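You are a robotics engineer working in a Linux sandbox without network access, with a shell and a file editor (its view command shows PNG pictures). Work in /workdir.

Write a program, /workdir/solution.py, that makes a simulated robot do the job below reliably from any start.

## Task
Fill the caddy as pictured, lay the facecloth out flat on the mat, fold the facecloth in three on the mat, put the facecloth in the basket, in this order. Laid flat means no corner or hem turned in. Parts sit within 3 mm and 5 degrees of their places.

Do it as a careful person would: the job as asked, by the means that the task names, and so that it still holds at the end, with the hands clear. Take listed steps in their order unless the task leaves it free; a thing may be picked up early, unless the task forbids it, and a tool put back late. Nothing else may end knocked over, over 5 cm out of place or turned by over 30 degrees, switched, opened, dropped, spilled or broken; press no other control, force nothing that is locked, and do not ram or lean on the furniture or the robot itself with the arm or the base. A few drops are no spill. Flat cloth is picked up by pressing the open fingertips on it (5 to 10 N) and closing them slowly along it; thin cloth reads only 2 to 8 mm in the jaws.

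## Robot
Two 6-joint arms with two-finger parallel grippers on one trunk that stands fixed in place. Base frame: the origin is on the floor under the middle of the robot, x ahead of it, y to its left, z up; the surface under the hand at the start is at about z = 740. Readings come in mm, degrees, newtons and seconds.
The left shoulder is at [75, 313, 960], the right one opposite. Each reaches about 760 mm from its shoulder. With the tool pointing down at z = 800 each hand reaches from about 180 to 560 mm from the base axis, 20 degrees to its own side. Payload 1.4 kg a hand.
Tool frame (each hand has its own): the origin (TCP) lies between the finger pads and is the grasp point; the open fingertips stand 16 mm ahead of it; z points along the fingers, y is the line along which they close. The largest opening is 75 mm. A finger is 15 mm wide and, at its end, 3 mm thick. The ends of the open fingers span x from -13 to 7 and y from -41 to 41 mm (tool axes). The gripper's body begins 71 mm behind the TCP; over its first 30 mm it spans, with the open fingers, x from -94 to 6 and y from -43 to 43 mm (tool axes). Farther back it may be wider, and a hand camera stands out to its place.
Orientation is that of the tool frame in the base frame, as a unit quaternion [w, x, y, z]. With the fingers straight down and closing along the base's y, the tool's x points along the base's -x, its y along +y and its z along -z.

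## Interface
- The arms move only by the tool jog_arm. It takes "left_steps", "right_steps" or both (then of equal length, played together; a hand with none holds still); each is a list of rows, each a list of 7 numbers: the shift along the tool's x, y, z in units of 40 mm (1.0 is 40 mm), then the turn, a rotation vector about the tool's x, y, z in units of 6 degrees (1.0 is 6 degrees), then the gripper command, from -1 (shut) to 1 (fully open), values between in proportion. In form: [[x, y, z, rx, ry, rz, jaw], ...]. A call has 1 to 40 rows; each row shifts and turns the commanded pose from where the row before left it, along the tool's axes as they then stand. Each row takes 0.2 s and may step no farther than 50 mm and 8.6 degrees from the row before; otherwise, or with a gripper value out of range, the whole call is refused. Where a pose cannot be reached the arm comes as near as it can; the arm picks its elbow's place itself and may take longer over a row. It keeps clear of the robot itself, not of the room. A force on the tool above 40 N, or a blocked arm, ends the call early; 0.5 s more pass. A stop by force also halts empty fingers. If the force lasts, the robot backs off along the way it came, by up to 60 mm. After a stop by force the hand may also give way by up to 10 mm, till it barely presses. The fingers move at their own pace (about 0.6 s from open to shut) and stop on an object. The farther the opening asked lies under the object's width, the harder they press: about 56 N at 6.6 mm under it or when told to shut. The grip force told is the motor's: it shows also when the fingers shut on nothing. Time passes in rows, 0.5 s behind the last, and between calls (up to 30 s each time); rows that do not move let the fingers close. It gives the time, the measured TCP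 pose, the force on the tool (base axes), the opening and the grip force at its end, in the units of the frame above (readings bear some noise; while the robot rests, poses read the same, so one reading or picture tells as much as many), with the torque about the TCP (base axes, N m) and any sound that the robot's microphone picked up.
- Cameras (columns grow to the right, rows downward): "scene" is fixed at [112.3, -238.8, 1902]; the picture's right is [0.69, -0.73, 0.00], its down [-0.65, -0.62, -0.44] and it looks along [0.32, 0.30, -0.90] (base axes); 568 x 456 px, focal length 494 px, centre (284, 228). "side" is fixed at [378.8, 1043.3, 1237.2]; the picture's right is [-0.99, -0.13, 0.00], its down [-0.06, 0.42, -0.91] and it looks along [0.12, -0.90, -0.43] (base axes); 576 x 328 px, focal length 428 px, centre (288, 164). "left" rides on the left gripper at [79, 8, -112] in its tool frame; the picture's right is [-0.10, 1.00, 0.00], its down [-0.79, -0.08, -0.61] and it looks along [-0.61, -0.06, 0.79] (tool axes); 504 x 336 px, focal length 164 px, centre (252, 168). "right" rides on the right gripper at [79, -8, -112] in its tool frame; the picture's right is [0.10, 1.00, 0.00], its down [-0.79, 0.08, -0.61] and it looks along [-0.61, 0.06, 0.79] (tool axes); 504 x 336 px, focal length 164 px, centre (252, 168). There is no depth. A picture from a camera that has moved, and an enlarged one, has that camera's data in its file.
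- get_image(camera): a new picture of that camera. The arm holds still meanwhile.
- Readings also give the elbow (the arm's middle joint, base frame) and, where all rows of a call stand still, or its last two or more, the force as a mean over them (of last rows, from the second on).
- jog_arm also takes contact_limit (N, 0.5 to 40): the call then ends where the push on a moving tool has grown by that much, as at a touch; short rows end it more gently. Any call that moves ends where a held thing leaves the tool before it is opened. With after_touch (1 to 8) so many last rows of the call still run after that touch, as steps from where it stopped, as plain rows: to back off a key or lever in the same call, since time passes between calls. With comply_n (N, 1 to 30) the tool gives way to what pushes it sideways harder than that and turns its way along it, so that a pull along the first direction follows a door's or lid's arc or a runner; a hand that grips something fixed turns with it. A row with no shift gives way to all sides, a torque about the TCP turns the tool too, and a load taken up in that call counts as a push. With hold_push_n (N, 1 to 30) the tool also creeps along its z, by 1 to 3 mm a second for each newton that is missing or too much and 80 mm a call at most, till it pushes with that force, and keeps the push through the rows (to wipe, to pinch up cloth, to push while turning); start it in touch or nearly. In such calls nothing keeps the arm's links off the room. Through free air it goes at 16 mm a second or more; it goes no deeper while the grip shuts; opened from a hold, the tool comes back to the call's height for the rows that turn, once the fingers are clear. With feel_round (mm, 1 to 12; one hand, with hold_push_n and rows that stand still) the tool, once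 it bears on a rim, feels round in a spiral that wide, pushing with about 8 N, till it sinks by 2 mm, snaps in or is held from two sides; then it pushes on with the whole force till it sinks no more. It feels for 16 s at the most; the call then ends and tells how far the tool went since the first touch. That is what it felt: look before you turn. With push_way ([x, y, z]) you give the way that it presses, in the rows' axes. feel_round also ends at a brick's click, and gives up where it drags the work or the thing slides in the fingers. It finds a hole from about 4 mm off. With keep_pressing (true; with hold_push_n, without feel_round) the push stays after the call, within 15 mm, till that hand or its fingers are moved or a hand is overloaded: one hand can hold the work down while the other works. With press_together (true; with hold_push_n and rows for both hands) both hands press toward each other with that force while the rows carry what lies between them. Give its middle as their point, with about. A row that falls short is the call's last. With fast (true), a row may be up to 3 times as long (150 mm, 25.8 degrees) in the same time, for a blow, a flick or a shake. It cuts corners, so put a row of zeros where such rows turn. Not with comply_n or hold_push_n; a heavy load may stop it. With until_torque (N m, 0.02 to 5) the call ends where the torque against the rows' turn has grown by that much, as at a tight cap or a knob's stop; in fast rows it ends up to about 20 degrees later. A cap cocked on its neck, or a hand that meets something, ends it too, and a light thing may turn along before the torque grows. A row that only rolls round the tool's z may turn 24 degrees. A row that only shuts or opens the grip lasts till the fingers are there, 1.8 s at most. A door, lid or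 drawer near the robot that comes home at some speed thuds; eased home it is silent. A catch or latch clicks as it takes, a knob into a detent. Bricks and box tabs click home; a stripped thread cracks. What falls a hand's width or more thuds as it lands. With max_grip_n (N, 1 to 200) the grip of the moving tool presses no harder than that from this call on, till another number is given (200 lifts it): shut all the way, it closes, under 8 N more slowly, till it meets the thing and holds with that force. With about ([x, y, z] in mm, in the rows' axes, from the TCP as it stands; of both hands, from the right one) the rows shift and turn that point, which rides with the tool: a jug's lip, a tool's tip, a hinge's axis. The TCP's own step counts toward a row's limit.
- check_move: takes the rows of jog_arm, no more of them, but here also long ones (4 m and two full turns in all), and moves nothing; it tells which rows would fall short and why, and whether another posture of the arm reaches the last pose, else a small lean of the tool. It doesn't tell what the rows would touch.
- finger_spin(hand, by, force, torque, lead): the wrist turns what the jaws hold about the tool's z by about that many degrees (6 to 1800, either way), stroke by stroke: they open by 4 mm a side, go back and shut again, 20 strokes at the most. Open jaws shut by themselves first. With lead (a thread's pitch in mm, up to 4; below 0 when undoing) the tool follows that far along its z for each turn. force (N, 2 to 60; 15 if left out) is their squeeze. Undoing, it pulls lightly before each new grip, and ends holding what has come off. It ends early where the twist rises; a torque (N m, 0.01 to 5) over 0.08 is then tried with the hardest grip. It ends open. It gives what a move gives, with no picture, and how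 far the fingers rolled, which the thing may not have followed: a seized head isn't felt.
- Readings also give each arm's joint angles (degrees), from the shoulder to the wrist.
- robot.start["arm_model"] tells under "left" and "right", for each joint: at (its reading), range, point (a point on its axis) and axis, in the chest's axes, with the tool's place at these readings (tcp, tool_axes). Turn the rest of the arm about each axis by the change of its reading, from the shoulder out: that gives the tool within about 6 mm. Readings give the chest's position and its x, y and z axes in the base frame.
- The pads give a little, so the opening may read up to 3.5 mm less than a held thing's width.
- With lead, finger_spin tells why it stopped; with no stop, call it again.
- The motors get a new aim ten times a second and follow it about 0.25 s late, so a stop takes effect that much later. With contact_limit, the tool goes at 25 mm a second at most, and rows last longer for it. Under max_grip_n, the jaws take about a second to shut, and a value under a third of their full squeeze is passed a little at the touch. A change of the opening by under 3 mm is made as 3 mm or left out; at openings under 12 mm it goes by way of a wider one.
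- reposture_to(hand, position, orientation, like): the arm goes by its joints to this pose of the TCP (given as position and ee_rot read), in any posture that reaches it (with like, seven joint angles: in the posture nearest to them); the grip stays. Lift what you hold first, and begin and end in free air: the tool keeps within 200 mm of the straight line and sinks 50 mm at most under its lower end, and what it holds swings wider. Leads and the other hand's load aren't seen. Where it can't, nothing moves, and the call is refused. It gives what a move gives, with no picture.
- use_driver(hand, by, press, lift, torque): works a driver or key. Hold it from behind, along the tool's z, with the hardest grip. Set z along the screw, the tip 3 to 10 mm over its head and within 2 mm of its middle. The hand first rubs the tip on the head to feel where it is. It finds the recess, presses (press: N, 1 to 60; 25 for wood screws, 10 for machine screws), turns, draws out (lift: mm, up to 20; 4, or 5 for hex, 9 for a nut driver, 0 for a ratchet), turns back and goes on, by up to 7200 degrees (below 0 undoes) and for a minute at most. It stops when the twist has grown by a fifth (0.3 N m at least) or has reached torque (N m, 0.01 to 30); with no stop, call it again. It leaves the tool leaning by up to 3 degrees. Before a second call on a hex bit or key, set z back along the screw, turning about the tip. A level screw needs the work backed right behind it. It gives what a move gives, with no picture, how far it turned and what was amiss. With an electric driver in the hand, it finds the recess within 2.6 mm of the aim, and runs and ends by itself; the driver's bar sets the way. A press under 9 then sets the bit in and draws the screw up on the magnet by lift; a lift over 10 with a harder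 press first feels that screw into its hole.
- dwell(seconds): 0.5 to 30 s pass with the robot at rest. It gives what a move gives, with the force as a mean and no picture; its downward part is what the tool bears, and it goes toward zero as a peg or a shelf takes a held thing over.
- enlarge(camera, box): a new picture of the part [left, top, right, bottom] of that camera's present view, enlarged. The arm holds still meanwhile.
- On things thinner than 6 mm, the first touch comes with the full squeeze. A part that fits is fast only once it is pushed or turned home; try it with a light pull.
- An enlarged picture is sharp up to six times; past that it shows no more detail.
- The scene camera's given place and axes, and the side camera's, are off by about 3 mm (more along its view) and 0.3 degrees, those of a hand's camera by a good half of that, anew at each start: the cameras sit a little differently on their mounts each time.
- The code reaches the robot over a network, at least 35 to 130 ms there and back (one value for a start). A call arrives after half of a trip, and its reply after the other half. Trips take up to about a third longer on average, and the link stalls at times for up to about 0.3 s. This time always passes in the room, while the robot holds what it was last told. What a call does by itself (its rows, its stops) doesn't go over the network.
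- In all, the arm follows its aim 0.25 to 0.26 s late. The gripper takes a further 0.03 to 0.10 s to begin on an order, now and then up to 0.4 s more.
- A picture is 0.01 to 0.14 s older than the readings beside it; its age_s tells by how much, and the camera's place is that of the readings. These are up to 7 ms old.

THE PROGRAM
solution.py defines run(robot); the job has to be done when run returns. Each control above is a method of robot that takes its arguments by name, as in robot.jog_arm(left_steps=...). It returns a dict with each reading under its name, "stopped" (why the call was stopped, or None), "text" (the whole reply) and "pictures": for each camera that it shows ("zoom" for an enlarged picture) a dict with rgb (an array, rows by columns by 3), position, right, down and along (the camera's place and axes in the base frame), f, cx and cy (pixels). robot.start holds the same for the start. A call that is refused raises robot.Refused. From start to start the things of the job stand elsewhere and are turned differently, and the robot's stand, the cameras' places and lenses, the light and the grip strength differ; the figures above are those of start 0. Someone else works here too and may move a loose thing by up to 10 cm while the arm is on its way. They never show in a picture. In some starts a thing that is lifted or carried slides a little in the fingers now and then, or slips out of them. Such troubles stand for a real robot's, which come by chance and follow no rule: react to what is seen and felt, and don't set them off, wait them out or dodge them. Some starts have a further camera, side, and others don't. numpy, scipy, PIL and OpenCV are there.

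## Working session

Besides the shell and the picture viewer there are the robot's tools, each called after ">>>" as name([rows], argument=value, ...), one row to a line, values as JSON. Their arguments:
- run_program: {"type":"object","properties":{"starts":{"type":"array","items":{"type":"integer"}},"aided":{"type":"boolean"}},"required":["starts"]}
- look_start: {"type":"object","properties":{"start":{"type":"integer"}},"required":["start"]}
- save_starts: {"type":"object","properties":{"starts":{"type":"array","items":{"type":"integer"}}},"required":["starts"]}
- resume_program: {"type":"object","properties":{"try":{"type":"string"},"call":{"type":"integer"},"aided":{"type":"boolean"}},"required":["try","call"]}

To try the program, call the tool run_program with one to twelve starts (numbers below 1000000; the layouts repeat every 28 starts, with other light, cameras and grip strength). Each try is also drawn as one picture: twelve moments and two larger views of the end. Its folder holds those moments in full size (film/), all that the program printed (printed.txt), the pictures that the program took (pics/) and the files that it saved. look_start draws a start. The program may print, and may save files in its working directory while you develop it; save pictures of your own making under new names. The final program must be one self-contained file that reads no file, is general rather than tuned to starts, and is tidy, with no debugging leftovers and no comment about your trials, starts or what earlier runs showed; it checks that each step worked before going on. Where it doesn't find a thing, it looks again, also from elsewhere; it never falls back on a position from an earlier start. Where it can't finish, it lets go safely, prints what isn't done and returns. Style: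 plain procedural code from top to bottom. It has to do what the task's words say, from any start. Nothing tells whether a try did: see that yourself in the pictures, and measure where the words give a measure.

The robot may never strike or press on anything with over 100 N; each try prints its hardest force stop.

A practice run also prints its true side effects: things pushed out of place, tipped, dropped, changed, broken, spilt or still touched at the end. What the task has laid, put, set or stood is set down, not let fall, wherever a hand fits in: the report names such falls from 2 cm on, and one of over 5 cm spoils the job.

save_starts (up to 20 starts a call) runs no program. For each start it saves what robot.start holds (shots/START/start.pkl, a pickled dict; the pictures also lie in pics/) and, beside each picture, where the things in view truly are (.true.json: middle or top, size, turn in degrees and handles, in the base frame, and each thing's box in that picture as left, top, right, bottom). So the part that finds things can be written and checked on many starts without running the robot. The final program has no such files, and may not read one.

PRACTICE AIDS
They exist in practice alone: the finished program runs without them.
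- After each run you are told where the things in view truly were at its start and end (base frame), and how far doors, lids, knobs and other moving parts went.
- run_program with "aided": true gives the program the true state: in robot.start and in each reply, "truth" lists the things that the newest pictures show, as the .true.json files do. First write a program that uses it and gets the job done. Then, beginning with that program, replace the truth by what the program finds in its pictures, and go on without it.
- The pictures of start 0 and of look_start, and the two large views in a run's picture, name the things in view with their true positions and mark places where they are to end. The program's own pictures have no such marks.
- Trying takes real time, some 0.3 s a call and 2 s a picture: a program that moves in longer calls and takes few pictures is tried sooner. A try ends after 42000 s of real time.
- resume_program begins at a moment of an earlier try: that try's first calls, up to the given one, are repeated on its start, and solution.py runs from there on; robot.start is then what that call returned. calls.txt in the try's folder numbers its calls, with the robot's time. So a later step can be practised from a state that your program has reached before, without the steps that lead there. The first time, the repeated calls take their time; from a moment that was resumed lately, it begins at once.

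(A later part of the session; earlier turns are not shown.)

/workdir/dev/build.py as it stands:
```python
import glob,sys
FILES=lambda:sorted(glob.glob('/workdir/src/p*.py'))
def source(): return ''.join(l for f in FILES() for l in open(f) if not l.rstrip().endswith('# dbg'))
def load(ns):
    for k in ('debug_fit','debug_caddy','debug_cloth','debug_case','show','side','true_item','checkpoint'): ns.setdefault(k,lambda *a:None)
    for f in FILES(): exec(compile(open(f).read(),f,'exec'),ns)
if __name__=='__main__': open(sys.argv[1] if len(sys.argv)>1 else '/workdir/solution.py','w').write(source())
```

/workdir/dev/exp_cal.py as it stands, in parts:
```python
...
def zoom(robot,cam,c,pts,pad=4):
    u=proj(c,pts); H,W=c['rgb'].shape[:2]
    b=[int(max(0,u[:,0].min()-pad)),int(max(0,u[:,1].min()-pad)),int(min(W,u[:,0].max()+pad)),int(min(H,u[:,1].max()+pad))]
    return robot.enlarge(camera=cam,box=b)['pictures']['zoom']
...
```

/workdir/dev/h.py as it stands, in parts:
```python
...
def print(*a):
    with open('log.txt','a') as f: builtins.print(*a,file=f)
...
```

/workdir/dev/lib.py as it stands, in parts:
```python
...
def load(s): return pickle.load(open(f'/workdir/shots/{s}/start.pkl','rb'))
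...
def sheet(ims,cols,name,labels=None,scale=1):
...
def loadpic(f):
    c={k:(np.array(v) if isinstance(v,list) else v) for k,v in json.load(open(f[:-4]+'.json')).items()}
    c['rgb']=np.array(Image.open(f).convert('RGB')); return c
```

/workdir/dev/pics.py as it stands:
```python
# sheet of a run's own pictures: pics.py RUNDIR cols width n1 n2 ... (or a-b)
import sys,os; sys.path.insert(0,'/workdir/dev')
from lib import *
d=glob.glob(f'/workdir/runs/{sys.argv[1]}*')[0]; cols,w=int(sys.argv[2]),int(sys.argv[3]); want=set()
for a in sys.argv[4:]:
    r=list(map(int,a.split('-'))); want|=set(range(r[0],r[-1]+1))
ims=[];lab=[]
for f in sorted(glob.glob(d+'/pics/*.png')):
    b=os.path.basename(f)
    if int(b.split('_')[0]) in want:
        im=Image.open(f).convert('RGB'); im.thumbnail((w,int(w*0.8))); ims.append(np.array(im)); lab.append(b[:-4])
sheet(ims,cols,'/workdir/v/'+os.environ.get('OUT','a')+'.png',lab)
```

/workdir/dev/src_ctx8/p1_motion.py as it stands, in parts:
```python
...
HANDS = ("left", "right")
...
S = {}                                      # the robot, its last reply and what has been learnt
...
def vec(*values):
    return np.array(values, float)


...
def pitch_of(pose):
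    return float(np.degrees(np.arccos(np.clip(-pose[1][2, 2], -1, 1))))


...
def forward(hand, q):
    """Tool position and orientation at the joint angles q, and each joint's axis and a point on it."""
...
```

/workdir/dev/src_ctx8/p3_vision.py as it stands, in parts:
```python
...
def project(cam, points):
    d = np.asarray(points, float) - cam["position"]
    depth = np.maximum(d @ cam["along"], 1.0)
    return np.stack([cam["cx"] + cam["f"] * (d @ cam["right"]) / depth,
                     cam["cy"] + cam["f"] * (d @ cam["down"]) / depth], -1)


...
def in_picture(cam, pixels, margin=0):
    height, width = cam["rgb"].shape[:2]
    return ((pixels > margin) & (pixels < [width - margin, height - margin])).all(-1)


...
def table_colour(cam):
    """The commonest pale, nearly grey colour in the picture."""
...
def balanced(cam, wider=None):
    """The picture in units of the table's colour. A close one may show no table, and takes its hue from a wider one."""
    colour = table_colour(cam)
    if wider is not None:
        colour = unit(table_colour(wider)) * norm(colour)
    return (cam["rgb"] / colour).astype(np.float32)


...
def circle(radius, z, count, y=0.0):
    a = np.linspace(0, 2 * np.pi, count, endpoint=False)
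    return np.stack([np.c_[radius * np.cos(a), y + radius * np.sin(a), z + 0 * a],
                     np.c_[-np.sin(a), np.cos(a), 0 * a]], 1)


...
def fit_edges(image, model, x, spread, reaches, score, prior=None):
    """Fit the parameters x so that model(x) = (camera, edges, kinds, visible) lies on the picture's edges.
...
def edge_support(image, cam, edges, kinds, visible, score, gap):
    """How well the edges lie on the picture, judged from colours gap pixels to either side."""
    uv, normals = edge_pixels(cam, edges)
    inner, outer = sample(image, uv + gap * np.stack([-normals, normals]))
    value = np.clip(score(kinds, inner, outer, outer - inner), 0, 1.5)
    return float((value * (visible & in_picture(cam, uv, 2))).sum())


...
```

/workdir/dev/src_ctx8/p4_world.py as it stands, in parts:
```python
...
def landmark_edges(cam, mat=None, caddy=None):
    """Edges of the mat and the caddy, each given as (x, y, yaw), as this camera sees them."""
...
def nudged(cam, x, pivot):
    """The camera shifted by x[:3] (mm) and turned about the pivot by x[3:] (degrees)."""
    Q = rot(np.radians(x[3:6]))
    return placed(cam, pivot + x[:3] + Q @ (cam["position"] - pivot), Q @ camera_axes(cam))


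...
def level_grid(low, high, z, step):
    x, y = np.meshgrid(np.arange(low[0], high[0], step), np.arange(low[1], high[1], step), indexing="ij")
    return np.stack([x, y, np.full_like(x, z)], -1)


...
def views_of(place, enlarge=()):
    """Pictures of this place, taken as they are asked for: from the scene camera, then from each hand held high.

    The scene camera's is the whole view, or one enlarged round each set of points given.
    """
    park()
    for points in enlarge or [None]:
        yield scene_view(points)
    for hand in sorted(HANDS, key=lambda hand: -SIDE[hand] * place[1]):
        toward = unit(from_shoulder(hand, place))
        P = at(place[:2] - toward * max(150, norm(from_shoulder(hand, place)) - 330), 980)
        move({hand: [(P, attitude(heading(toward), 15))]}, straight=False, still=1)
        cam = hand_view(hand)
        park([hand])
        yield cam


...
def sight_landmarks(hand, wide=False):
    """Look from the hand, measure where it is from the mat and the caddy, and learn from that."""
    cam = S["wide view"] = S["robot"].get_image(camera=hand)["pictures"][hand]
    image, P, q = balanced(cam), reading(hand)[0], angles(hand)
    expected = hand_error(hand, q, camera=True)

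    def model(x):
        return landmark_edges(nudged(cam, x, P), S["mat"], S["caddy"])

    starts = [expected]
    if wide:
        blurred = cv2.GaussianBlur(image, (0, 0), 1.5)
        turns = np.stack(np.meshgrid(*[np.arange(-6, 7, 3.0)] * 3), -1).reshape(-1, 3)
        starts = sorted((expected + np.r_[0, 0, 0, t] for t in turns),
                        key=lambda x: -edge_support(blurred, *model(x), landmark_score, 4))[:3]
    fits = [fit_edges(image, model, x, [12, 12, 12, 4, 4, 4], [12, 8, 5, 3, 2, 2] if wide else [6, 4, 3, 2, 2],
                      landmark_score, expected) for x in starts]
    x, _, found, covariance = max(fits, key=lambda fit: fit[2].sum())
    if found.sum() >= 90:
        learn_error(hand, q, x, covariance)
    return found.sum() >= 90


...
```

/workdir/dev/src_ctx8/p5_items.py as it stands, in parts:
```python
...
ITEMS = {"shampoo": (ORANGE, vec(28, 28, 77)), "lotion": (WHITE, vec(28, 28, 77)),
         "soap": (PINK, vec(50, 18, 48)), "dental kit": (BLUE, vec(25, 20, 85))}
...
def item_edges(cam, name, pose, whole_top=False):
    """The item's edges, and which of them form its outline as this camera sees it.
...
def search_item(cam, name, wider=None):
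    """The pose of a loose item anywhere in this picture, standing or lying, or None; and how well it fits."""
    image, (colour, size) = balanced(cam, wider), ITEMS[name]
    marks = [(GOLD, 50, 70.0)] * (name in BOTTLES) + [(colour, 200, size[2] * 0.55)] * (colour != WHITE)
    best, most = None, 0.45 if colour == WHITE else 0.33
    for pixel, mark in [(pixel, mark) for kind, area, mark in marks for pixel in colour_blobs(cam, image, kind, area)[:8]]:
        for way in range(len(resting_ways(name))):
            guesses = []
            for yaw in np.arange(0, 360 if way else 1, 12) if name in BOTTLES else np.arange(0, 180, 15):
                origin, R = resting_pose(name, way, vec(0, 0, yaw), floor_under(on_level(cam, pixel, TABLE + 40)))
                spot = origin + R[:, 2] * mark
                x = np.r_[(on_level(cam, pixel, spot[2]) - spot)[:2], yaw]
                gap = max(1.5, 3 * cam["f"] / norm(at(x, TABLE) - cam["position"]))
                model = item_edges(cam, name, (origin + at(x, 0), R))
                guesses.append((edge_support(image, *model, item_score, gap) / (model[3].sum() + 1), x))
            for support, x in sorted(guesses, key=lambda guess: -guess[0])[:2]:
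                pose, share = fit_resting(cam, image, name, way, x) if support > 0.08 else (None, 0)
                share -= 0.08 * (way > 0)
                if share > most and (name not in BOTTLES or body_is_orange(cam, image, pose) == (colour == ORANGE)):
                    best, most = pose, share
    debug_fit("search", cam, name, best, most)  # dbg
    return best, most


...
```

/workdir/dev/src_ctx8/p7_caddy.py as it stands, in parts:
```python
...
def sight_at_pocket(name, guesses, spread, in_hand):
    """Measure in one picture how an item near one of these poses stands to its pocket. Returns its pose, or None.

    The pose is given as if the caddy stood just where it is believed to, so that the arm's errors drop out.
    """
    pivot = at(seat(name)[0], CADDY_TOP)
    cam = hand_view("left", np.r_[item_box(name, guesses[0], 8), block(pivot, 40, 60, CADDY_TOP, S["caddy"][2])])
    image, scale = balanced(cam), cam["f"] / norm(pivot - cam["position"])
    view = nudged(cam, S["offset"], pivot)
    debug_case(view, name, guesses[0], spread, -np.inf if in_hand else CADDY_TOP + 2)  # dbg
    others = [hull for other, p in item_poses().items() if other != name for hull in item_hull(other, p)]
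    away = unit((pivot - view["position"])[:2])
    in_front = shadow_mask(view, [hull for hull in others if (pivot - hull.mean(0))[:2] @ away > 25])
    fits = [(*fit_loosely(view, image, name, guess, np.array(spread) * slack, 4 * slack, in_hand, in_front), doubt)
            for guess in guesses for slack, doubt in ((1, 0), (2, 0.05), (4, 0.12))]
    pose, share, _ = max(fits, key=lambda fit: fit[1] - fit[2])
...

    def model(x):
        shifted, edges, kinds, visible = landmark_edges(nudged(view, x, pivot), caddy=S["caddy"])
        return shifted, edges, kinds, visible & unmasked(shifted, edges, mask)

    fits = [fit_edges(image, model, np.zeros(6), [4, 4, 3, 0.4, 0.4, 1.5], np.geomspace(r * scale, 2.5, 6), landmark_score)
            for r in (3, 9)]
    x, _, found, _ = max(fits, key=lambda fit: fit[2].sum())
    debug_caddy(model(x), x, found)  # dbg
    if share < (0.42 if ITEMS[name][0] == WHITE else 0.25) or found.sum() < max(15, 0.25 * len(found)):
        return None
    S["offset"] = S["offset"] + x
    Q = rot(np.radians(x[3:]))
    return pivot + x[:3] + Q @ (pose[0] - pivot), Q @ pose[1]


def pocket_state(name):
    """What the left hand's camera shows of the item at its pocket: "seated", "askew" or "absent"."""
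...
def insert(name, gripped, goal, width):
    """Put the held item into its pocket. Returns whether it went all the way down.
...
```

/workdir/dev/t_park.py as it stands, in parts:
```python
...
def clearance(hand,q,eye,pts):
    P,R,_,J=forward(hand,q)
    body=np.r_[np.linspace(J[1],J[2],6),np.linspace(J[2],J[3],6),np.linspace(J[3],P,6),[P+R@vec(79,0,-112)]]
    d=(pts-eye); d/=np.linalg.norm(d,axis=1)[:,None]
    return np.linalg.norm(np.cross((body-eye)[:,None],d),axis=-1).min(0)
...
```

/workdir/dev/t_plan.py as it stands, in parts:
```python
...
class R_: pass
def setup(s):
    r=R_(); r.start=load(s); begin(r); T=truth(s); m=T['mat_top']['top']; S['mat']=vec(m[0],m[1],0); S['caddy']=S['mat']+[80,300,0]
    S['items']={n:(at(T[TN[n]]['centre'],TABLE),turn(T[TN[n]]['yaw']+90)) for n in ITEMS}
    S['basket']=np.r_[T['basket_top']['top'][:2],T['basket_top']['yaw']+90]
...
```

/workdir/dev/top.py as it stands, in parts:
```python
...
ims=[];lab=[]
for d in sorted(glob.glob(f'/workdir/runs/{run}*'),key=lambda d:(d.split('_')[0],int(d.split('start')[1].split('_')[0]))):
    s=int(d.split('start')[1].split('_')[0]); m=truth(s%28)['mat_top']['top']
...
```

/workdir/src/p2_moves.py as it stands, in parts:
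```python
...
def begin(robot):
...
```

View /workdir/runs/030_start1012/film.png

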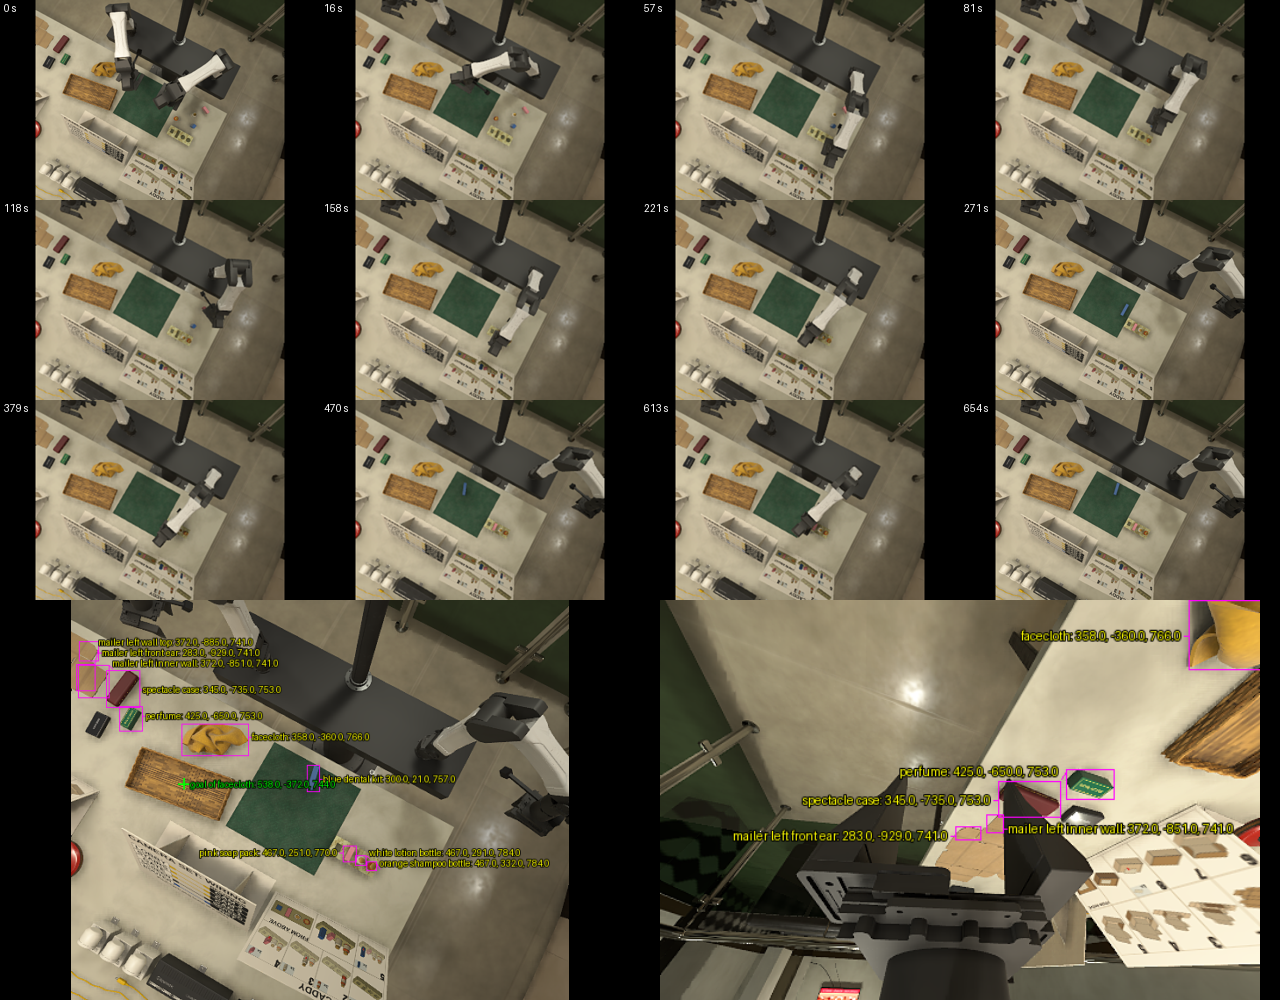

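```bash
cd /workdir; ls runs/030_start1012/pics/*.png | xargs -n1 basename | tr '\n' ' '; grep -v jog_arm runs/030_start1012/calls.txt | awk '{printf "%s:%s:%s ", $1,$2,substr($4,1,3)}' | head -c 5000
```

```text
000_left.png 000_right.png 000_scene.png 000_side.png 002_scene.png 003_zoom.png 004_scene.png 005_zoom.png 006_zoom.png 009_left.png 011_left.png 014_left.png 016_left.png 020_right.png 023_right.png 025_right.png 028_right.png 030_zoom.png 031_zoom.png 032_zoom.png 036_left.png 037_zoom.png 052_zoom.png 070_zoom.png 073_zoom.png 074_zoom.png 078_left.png 079_zoom.png 092_zoom.png 106_zoom.png 110_zoom.png 111_zoom.png 114_left.png 115_zoom.png 129_zoom.png 150_zoom.png 154_zoom.png 155_zoom.png 158_left.png 159_zoom.png 169_zoom.png 183_zoom.png 187_zoom.png 188_zoom.png 189_zoom.png 192_left.png 193_zoom.png 197_left.png 198_zoom.png 209_zoom.png 224_zoom.png 239_zoom.png 263_zoom.png 264_scene.png 265_zoom.png 266_zoom.png 269_left.png 270_zoom.png 287_zoom.png 288_zoom.png 289_zoom.png 293_left.png 294_zoom.png 312_zoom.png 313_zoom.png 316_left.png 317_zoom.png 331_zoom.png 345_zoom.png 361_zoom.png 364_zoom.png 365_zoom.png 366_zoom.png 369_left.png 370_zoom.png 374_left.png 375_zoom.png 386_zoom.png 400_zoom.png 415_zoom.png 438_zoom.png 439_zoom.png 440_zoom.png 443_left.png 444_zoom.png 448_zoom.png 449_zoom.png 450_zoom.png 453_left.png 454_zoom.png 472_zoom.png 473_zoom.png 474_zoom.png 477_left.png 478_zoom.png 496_zoom.png 497_zoom.png 500_left.png 501_zoom.png 512_zoom.png 526_zoom.png 529_zoom.png 530_zoom.png 531_zoom.png 534_left.png 535_zoom.png 539_left.png 540_zoom.png 543_zoom.png 544_zoom.png 545_zoom.png 548_left.png 549_zoom.png 553_left.png 554_zoom.png 562_zoom.png 576_zoom.png 591_zoom.png 2:3.7:get 3:3.9:enl 4:4.1:get 5:4.5:enl 6:4.8:enl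 8:9.5:get 10:12.3:get 12:15.6:get 14:18.4:get 17:26.5:get 19:29.2:get 21:32.6:get 23:35.4:get 25:39.0:enl 26:39.2:enl 27:40.2:enl 30:46.0:get 31:46.1:enl 44:59.6:enl 59:73.4:enl 62:77.5:enl 63:77.7:enl 66:82.5:get 67:82.7:enl 78:95.8:enl 90:107.1:enl 93:111.4:enl 94:111.6:enl 97:115.2:get 98:115.3:enl 110:129.4:enl 124:158.5:rep 128:162.3:enl 131:166.6:enl 132:166.8:enl 135:171.1:get 136:171.3:enl 145:181.9:enl 158:194.5:enl 161:199.1:enl 162:199.2:enl 163:199.4:enl 166:204.3:get 167:204.5:enl 171:208.4:get 172:208.6:enl 182:218.3:enl 196:231.1:enl 210:243.6:enl 226:263.3:rep 232:271.2:enl 233:271.3:get 234:271.7:enl 235:271.9:enl 238:277.3:get 239:277.4:enl 249:291.2:rep 255:301.1:enl 256:301.2:enl 257:301.4:enl 260:307.1:get 261:307.3:enl 272:323.8:rep 278:333.0:enl 279:333.1:enl 282:338.7:get 283:338.9:enl 296:353.5:enl 309:365.4:enl 324:379.2:enl 327:383.6:enl 328:383.8:enl 329:384.0:enl 332:389.2:get 333:389.4:enl 337:393.0:get 338:393.1:enl 348:403.0:enl 362:416.2:enl 376:429.7:enl 392:449.4:rep 398:458.1:enl 399:458.3:enl 400:458.5:enl 403:464.4:get 404:464.5:enl 407:470.4:enl 408:470.6:enl 409:470.8:enl 412:477.6:get 413:477.8:enl 424:492.0:rep 430:501.9:enl 431:502.1:enl 432:502.3:enl 435:508.0:get 436:508.2:enl 447:524.6:rep 453:533.7:enl 454:533.9:enl 457:539.4:get 458:539.6:enl 468:551.7:enl 482:565.4:enl 485:569.7:enl 486:569.9:enl 487:570.1:enl 490:575.0:get 491:575.1:enl 495:578.5:get 496:578.6:enl 498:582.2:enl 499:582.4:enl 500:582.5:enl 503:587.5:get 504:587.6:enl 508:591.1:get 509:591.3:enl 517:599.6:enl 531:612.4:enl 545:625.6:enl 561:645.5:rep 
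```

```bash
cd /workdir; python3 dev/pics.py 030_start1012 4 380 150-270; OUT=b python3 dev/pics.py 030_start1012 5 300 287-449
```

```text
(no output)
```

View /workdir/v/a.png

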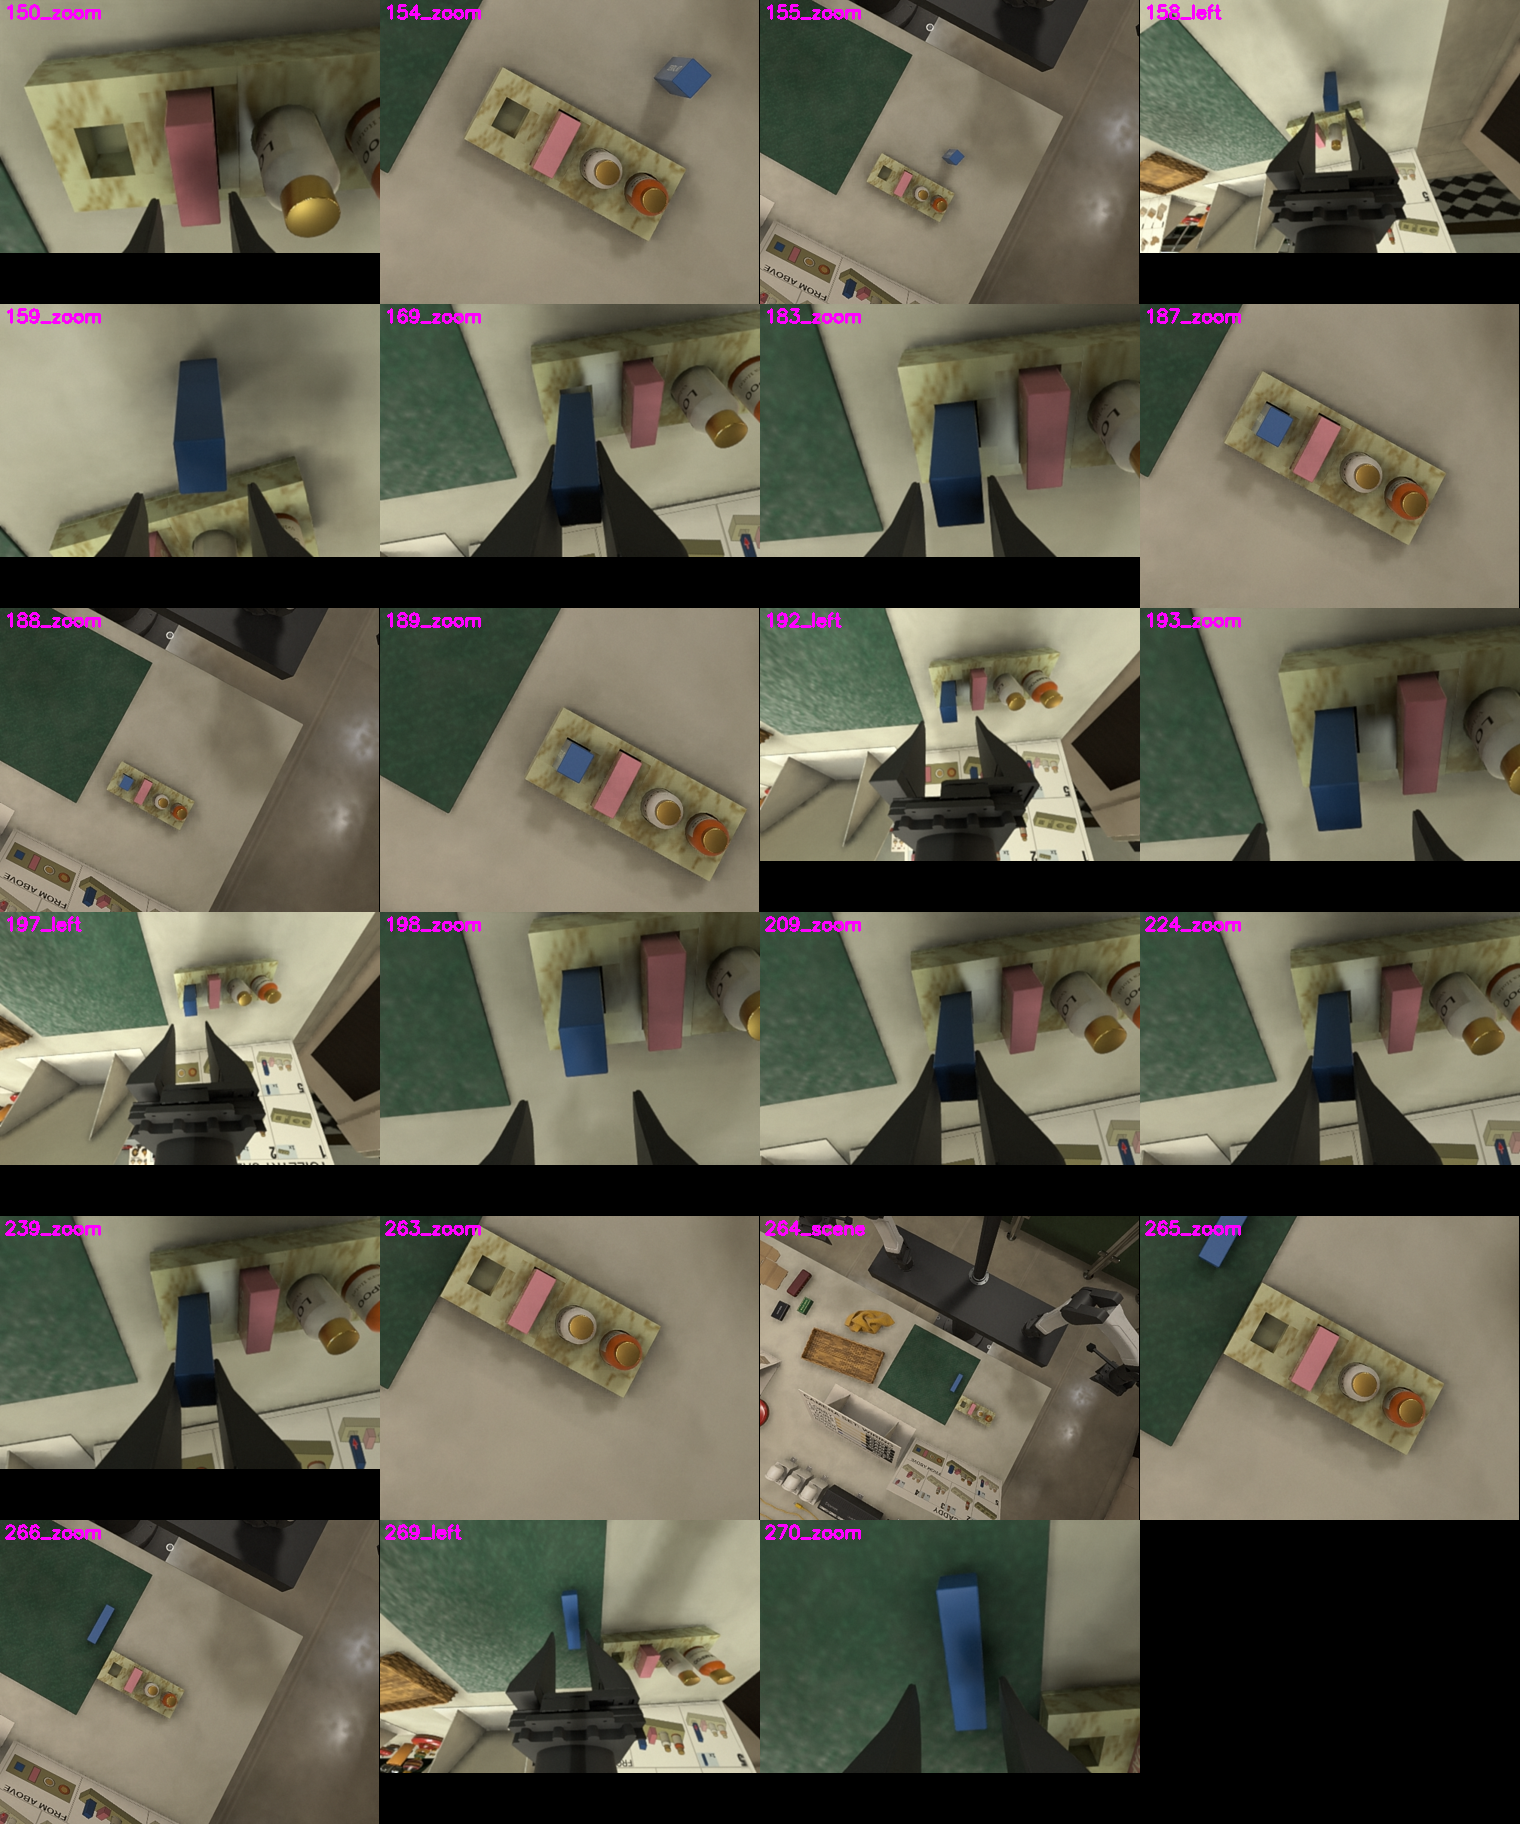

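```bash
cd /workdir; cat dev/t_seat2.py dev/t_plan.py | head -90; cat runs/030_start1012/pics/183_zoom.json; echo; cat runs/030_start1012/pics/192_left.json
```

```text
# replay pocket_state fits on saved pictures
import sys,os,re; sys.path.insert(0,'/workdir/dev')
from lib import *
import build; build.load(globals())
from multiprocessing import Pool
np.set_printoptions(precision=1,suppress=True,linewidth=200)
def one(f):
    D=pickle.load(open(f,'rb')); n=D['name']
    if D.get('case') is None or D['case'][2]<0: return None
    S.update(caddy=D['caddy'],mat=D['mat'],items=D['items'],seated=D['seated']); cam=D['cam']; im=balanced(cam)
    foot,R=seat(n); pivot=at(foot,CADDY_TOP)
    guesses=[(foot,R)]+[(foot+12*UP-w*7*R[:,0],R@rot([0,w*0.44,0])) for w in (-1,1) if n not in BOTTLES]
    others=[hull for other,p in item_poses().items() if other!=n for hull in item_hull(other,p)]
    front=shadow_mask(cam,[hull for hull in others if (pivot-hull.mean(0))[:2]@unit((pivot-cam['position'])[:2])>25])
    fits=[(*fit_loosely(cam,im,n,g,np.array([1.5,1.5,2,2,2,2])*s,4*s,False,front),d) for g in guesses for s,d in ((1,0),(2,0.05),(4,0.12))]
    p,sh,_=max(fits,key=lambda f:f[1]-f[2])
    return f[5:-9],n,round(sh,2),p[0]-D['pose'][0],p[0]-foot,round(np.degrees(np.arccos(p[1][2,2])))
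with Pool(8) as P: R=[r for r in P.map(one,sorted(glob.glob('runs/02[02346]_*/s*_held.pkl'))) if r]
for n in ITEMS:
    r=[x for x in R if x[1]==n]; print(n,len(r),np.round(np.percentile([x[2] for x in r],[0,10,50]),2).tolist())
for x in R:
    if norm(x[3])>2.5 or x[5]>4 or x[2]<0.5: print(*x)
import sys; sys.path.insert(0,'/workdir/dev')
from lib import *
import build,time; build.load(globals())
np.set_printoptions(precision=0,suppress=True,linewidth=200)
TN={'shampoo':'orange shampoo bottle','lotion':'white lotion bottle','soap':'pink soap pack','dental kit':'blue dental kit'}
class R_: pass
def setup(s):
    r=R_(); r.start=load(s); begin(r); T=truth(s); m=T['mat_top']['top']; S['mat']=vec(m[0],m[1],0); S['caddy']=S['mat']+[80,300,0]
    S['items']={n:(at(T[TN[n]]['centre'],TABLE),turn(T[TN[n]]['yaw']+90)) for n in ITEMS}
    S['basket']=np.r_[T['basket_top']['top'][:2],T['basket_top']['yaw']+90]
def solve_item(n):
    out=''
    for k in range(5):
        t=next_transfer(n)
        if t is None: return out+'NONE'
        m,p,direct=t; pose=S['items'][m]
        if direct: return out+f"y{yaw_of(p[0]):.0f}>{yaw_of(combined(p[2],combined(inverted(pose),p[0]))):.0f} p{pitch_of(p[0]):.0f}"
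        out+=('' if m==n else '*')+('A' if upright(pose) else 'U' if upright(p[2]) else 'T'); S['items'][m]=p[2]
    return out+'LOOP'
if __name__=='__main__':
  rng=np.random.default_rng(1)
  for s in range(28):
    setup(s); out=[]; t=time.time()
    for n in ITEMS:
        if len(sys.argv)>1:
            p=S['items'][n][0]; S['items'][n]=resting_pose(n,1,np.r_[p[:2],rng.uniform(0,360)],TABLE)
        out.append(solve_item(n).ljust(16)); S['seated'].append(n)
    print(s,int(S['caddy'][0]),'|'.join(out),round(time.time()-t,1))
{"position": [411.1, 251.4, 951.9], "right": [0.1161, 0.9918, 0.0521], "down": [0.7516, -0.1221, 0.6482], "along": [0.6493, -0.0361, -0.7596], "f": 492.8, "cx": 259.5, "cy": 297.0, "age_s": 0.023}
{"position": [406.3, 252.9, 951.7], "right": [0.1033, 0.9932, 0.0537], "down": [0.6806, -0.11, 0.7244], "along": [0.7253, -0.0382, -0.6874], "f": 164.3, "cx": 252.0, "cy": 168.0, "age_s": 0.018}
```

View /workdir/v/b.png

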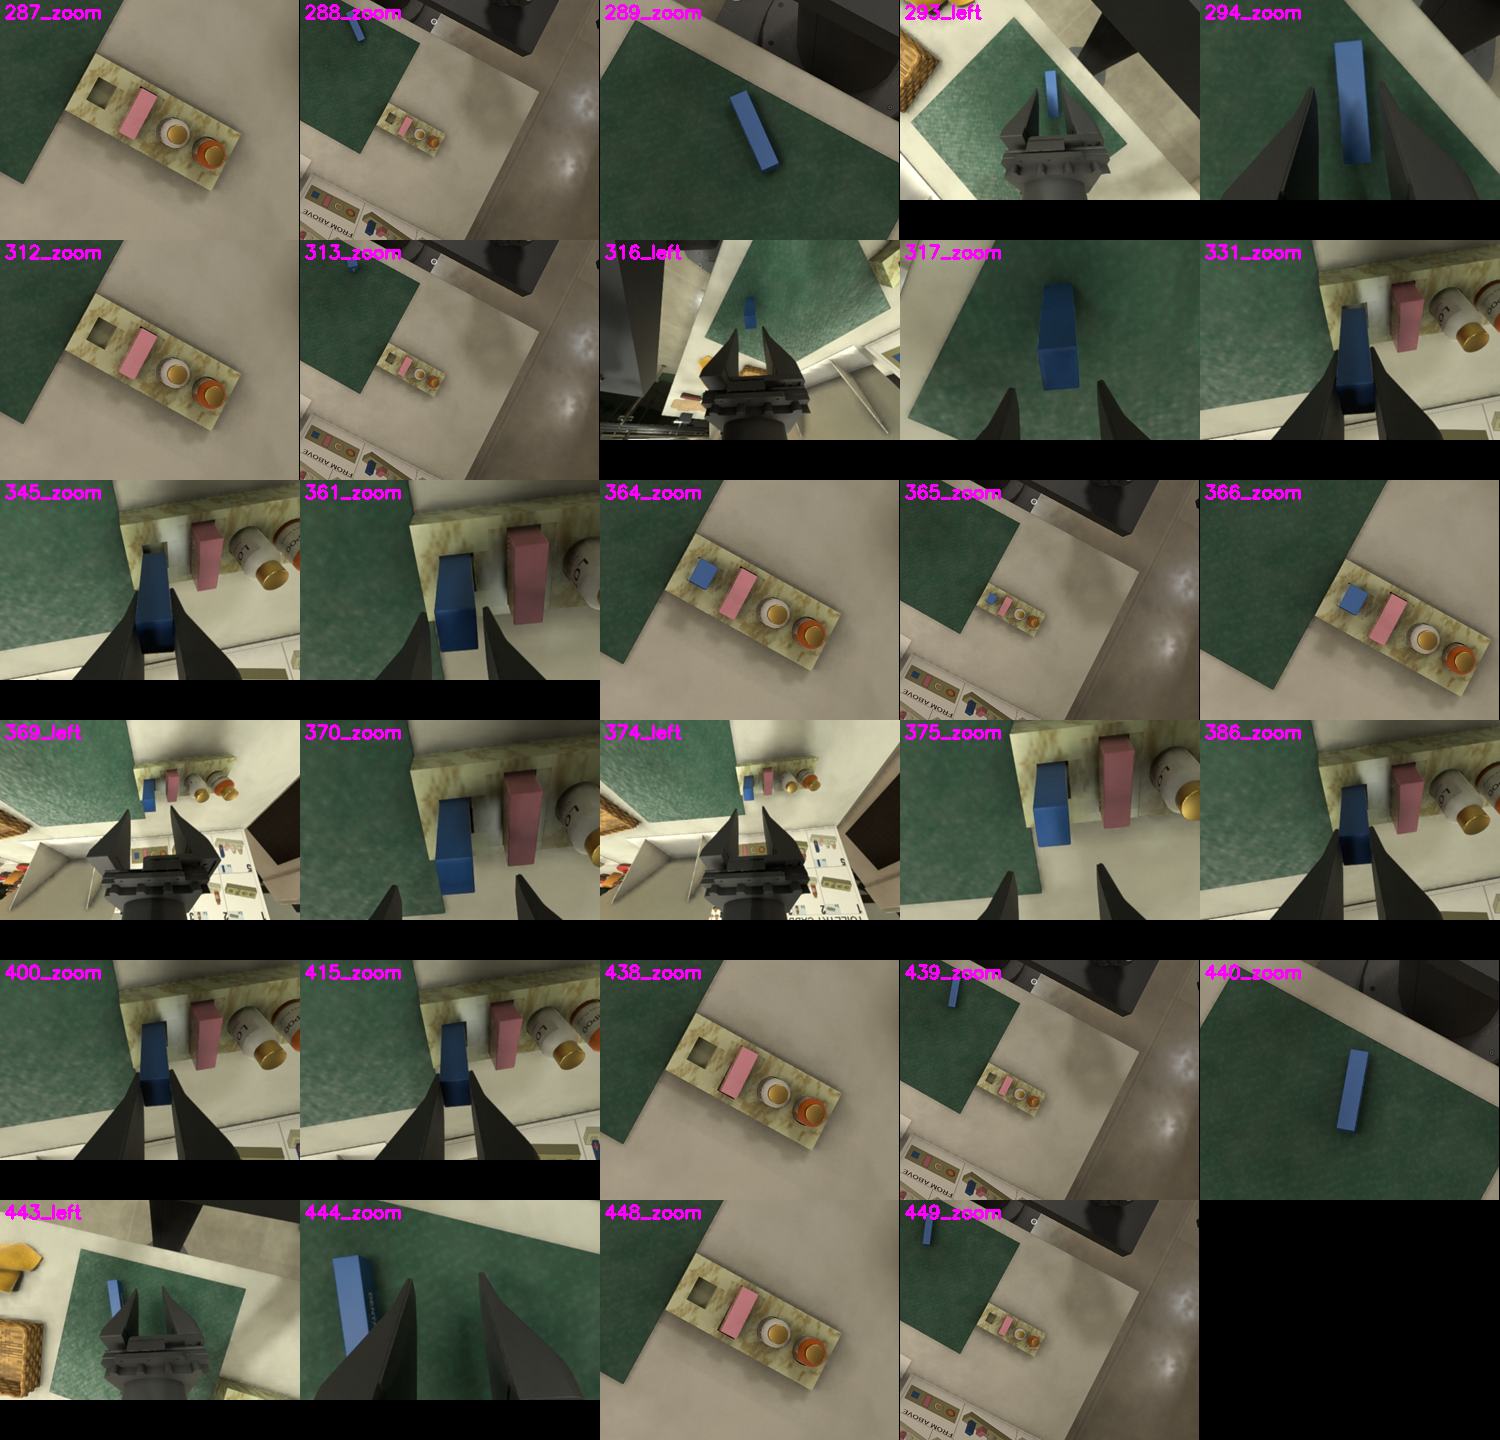

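```bash
cd /workdir; cat > dev/t_pocket.py <<'EOF'
# replay pocket_state on a final run's pictures: t_pocket.py RUN start name caddy_x caddy_y wide zoom...
import sys; sys.path.insert(0,'/workdir/dev')
from t_plan import *
import builtins
np.set_printoptions(precision=1,suppress=True,linewidth=200)
def replay(run,start,name,caddy,wide,zooms):
    setup(start%28); S['caddy']=vec(*caddy,0); S['seated']=list(ITEMS)[:list(ITEMS).index(name)]; S['items']={}
    d=glob.glob(f'/workdir/runs/{run}*')[0]+'/pics/'
    cam=loadpic(glob.glob(d+f'{wide:03d}_*.png')[0]); P=cam['position']+cam['along']*130; image=balanced(cam)
    model=lambda x: landmark_edges(nudged(cam,x,P),S['mat'],S['caddy'])
    blurred=cv2.GaussianBlur(image,(0,0),1.5); turns=np.stack(np.meshgrid(*[np.arange(-6,7,3.0)]*3),-1).reshape(-1,3)
    starts=sorted((np.r_[0,0,0,t] for t in turns),key=lambda x:-edge_support(blurred,*model(x),landmark_score,4))[:3]
    x,_,found,_=max([fit_edges(image,model,x,[12,12,12,4,4,4],[12,8,5,3,2,2],landmark_score,np.zeros(6)) for x in starts],key=lambda f:f[2].sum())
    builtins.print('err',x,found.sum(),'table',table_colour(cam)); S['wide view']=cam; ims=[]
    for z in zooms:
        zc=nudged(loadpic(glob.glob(d+f'{z:03d}_*.png')[0]),x,P); builtins.print(z,'table',table_colour(zc))
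        G=pocket_state.__globals__; G['hand_view']=lambda *a:zc; S['offset']=np.zeros(6); im=zc['rgb'].copy()
        def draw(c,e,v,col):
            for p in project(c,e[v,0]):
                if 0<=p[0]<im.shape[1] and 0<=p[1]<im.shape[0]: cv2.circle(im,(int(p[0]),int(p[1])),1,col,-1)
        def dfit(tag,c,n,pose,share): builtins.print('  share',round(share,2)); _,e,_,v=item_edges(c,n,pose); draw(c,e,v,(0,255,0))
        def dcad(m,x,found):
            builtins.print('  caddy',x,found.sum(),len(found)); use=m[3]&in_picture(m[0],project(m[0],m[1][:,0]),4); draw(m[0],m[1],use,(255,0,0))
            if use.sum()==len(found): use[use]=found; draw(m[0],m[1],use,(255,0,255))
        G['debug_fit'],G['debug_caddy']=dfit,dcad
        builtins.print(z,pocket_state(name)); ims.append(im)
    return ims
if __name__=='__main__':
    ims=replay('030_start1012',1012,'dental kit',(500,310),192,[183,193])+replay('030_start1012',1012,'dental kit',(467,270),369,[361,370])
    sheet(ims,2,'/workdir/v/a.png')
EOF
python3 dev/t_pocket.py
```

```text
err [ 0.5  2.4 -1.6 -2.8 -1.8 -0.1] 154 table [196. 193. 164.]
183 table [148. 145. 119.]
  fits [1.0, 1.0, 1.0, 0.26, 0.17, 0.17, 0.47, 0.44, 0.43]
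  share 1.0
  caddy [-0.7 -0.  -0.8  0.  -0.1  0.5] 31 145
seated dental kit None None
183 absent
193 table [143. 141. 115.]
  fits [1.0, 1.0, 1.0, 0.36, 0.07, 0.19, 0.52, 0.4, 0.39]
  share 1.0
  caddy [-0.5 -0.3  0.7  0.  -0.  -0.1] 30 147
seated dental kit None None
193 absent
err [-1.8  0.7 -1.3 -2.7 -1.7 -0.2] 144 table [212. 209. 178.]
361 table [126. 124.  97.]
  fits [1.0, 0.99, 0.99, 0.07, 0.19, 0.16, 0.43, 0.44, 0.4]
  share 1.0
  caddy [ 0.7  0.1 -1.8 -0.   0.   0.5] 29 142
seated dental kit None None
361 absent
370 table [132. 129. 103.]
  fits [0.57, 1.0, 1.0, 0.02, 0.07, 0.07, 0.51, 0.42, 0.39]
  share 1.0
  caddy [ 0.  -0.3 -0.3  0.  -0.  -0. ] 29 149
seated dental kit None None
370 absent
```

View /workdir/v/a.png

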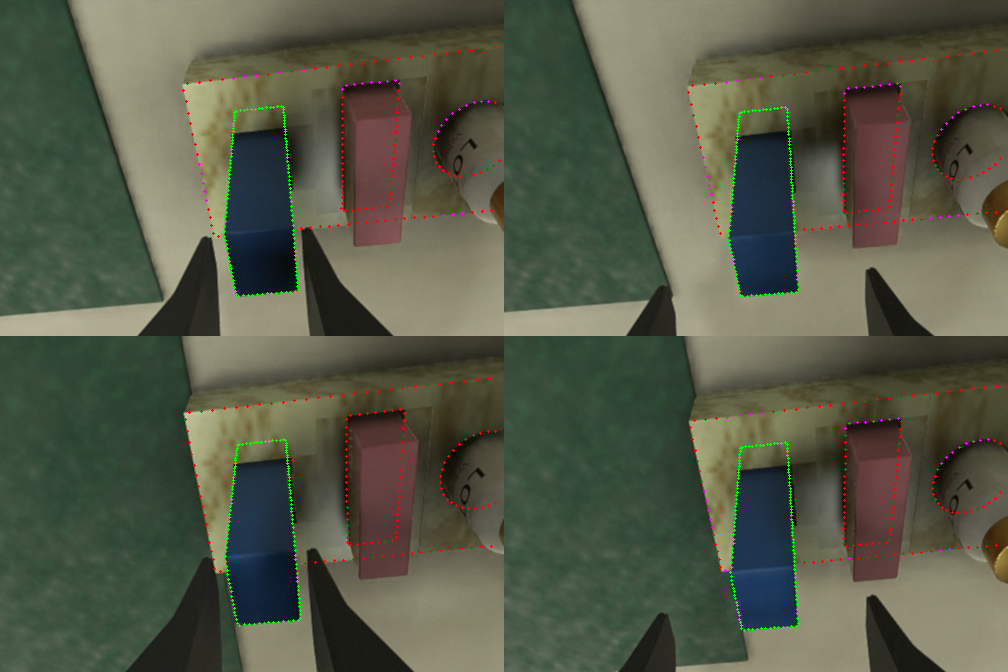

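```bash
cd /workdir; cp -r src dev/src_ctx9; sed -i 's/    image, scale = balanced(cam), cam\["f"\] \/ norm(pivot - cam\["position"\])/    image, scale = balanced(cam, S["wide view"]), cam["f"] \/ norm(pivot - cam["position"])/' src/p7_caddy.py; python3 dev/t_pocket.py | grep -v fits
cat > dev/t_park2.py <<'EOF'
import sys; sys.path.insert(0,'/workdir/dev')
from t_park import *
cands=[(-75,5,104,62,90,0),(-100,45,60,68,90,0),(-115,45,60,68,90,0),(-130,45,60,68,90,0),(-115,35,75,62,90,0),(-130,25,90,60,90,0),(-140,15,104,55,90,0),(-60,45,60,68,90,0),(-115,55,40,75,90,0)]
setup(0)
for q in cands:
    P,R,_,J=forward('left',vec(*q)); builtins.print(q,P,'elbow',J[2],'wrist',J[3],round(pitch_of((P,R))), forward('right',vec(*q))[0])
rows=[]
for d in glob.glob('/workdir/shots/*'):
    try: s=int(d.split('/')[-1])
    except: continue
    r=R_(); r.start=load(s); begin(r); cam=r.start['pictures']['scene']
    g=level_grid((280,-520),(700,481),750,40).reshape(-1,3)
    for h in HANDS:
        v=[round(100*(clearance(h,vec(*q),cam['position'],g)<55).mean()) for q in cands]
        if v[0]>0: rows.append((v,s,h,np.round(cam['position'],-1).astype(int).tolist()))
for r in sorted(rows,reverse=True)[:14]: builtins.print(*r)
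builtins.print(len(rows))
EOF
python3 dev/t_park2.py
```

```text
err [ 0.5  2.4 -1.6 -2.8 -1.8 -0.1] 154 table [196. 193. 164.]
183 table [148. 145. 119.]
  share 1.0
  caddy [-0.6 -0.  -1.   0.  -0.1  0.4] 48 145
seated dental kit (array([ 0.6, -0.1, -2.1]), array([ 0.5,  1. , -0.1])) None
183 seated
193 table [143. 141. 115.]
  share 1.0
  caddy [-0.4 -0.2  0.6  0.  -0.   0. ] 46 147
seated dental kit (array([ 0.3, -0.1, -1.8]), array([ 0.5,  1. , -0.2])) None
193 seated
err [-1.8  0.7 -1.3 -2.7 -1.7 -0.2] 144 table [212. 209. 178.]
361 table [126. 124.  97.]
  share 1.0
  caddy [ 0.8  0.2 -2.1 -0.   0.   0.5] 52 140
seated dental kit (array([ 1.8, -0.3, -4.8]), array([0.7, 1.2, 0.1])) None
361 seated
370 table [132. 129. 103.]
  share 0.99
  caddy [ 0.  -0.2 -0.2 -0.   0.   0.1] 55 148
seated dental kit (array([ 2.3, -0.5, -5.1]), array([ 0.6,  1.5, -0.3])) None
370 absent
(-75, 5, 104, 62, 90, 0) [135. 579. 956.] elbow [  71.  342. 1223.] wrist [ 136.  584. 1200.] 9 [ 135. -579.  956.]
(-100, 45, 60, 68, 90, 0) [-17. 738. 897.] elbow [  24.  504. 1147.] wrist [ -20.  752. 1141.] 7 [ -17. -738.  897.]
(-115, 45, 60, 68, 90, 0) [-128.  703.  897.] elbow [ -27.  487. 1147.] wrist [-134.  716. 1141.] 7 [-128. -703.  897.]
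(-130, 45, 60, 68, 90, 0) [-226.  641.  897.] elbow [ -73.  458. 1147.] wrist [-235.  652. 1141.] 7 [-226. -640.  897.]
(-115, 35, 75, 62, 90, 0) [-114.  673.  905.] elbow [ -12.  455. 1176.] wrist [-118.  683. 1149.] 8 [-114. -673.  905.]
(-130, 25, 90, 60, 90, 0) [-169.  573.  907.] elbow [ -25.  401. 1199.] wrist [-184.  590. 1150.] 5 [-169. -573.  907.]
(-140, 15, 104, 55, 90, 0) [-180.  501.  905.] elbow [  -8.  357. 1215.] wrist [-194.  513. 1149.] 6 [-180. -501.  905.]
(-60, 45, 60, 68, 90, 0) [282. 685. 897.] elbow [ 163.  479. 1147.] wrist [ 289.  697. 1141.] 7 [ 282. -685.  897.]
(-115, 55, 40, 75, 90, 0) [-144.  739.  905.] elbow [ -40.  514. 1111.] wrist [-145.  740. 1150.] 10 [-145. -739.  905.]
[59, 6, 0, 0, 3, 5, 9, 23, 0] 1016 left [-200, 590, 1550]
[1, 0, 0, 0, 0, 0, 0, 1, 0] 23003 right [-190, -160, 2220]
2
```

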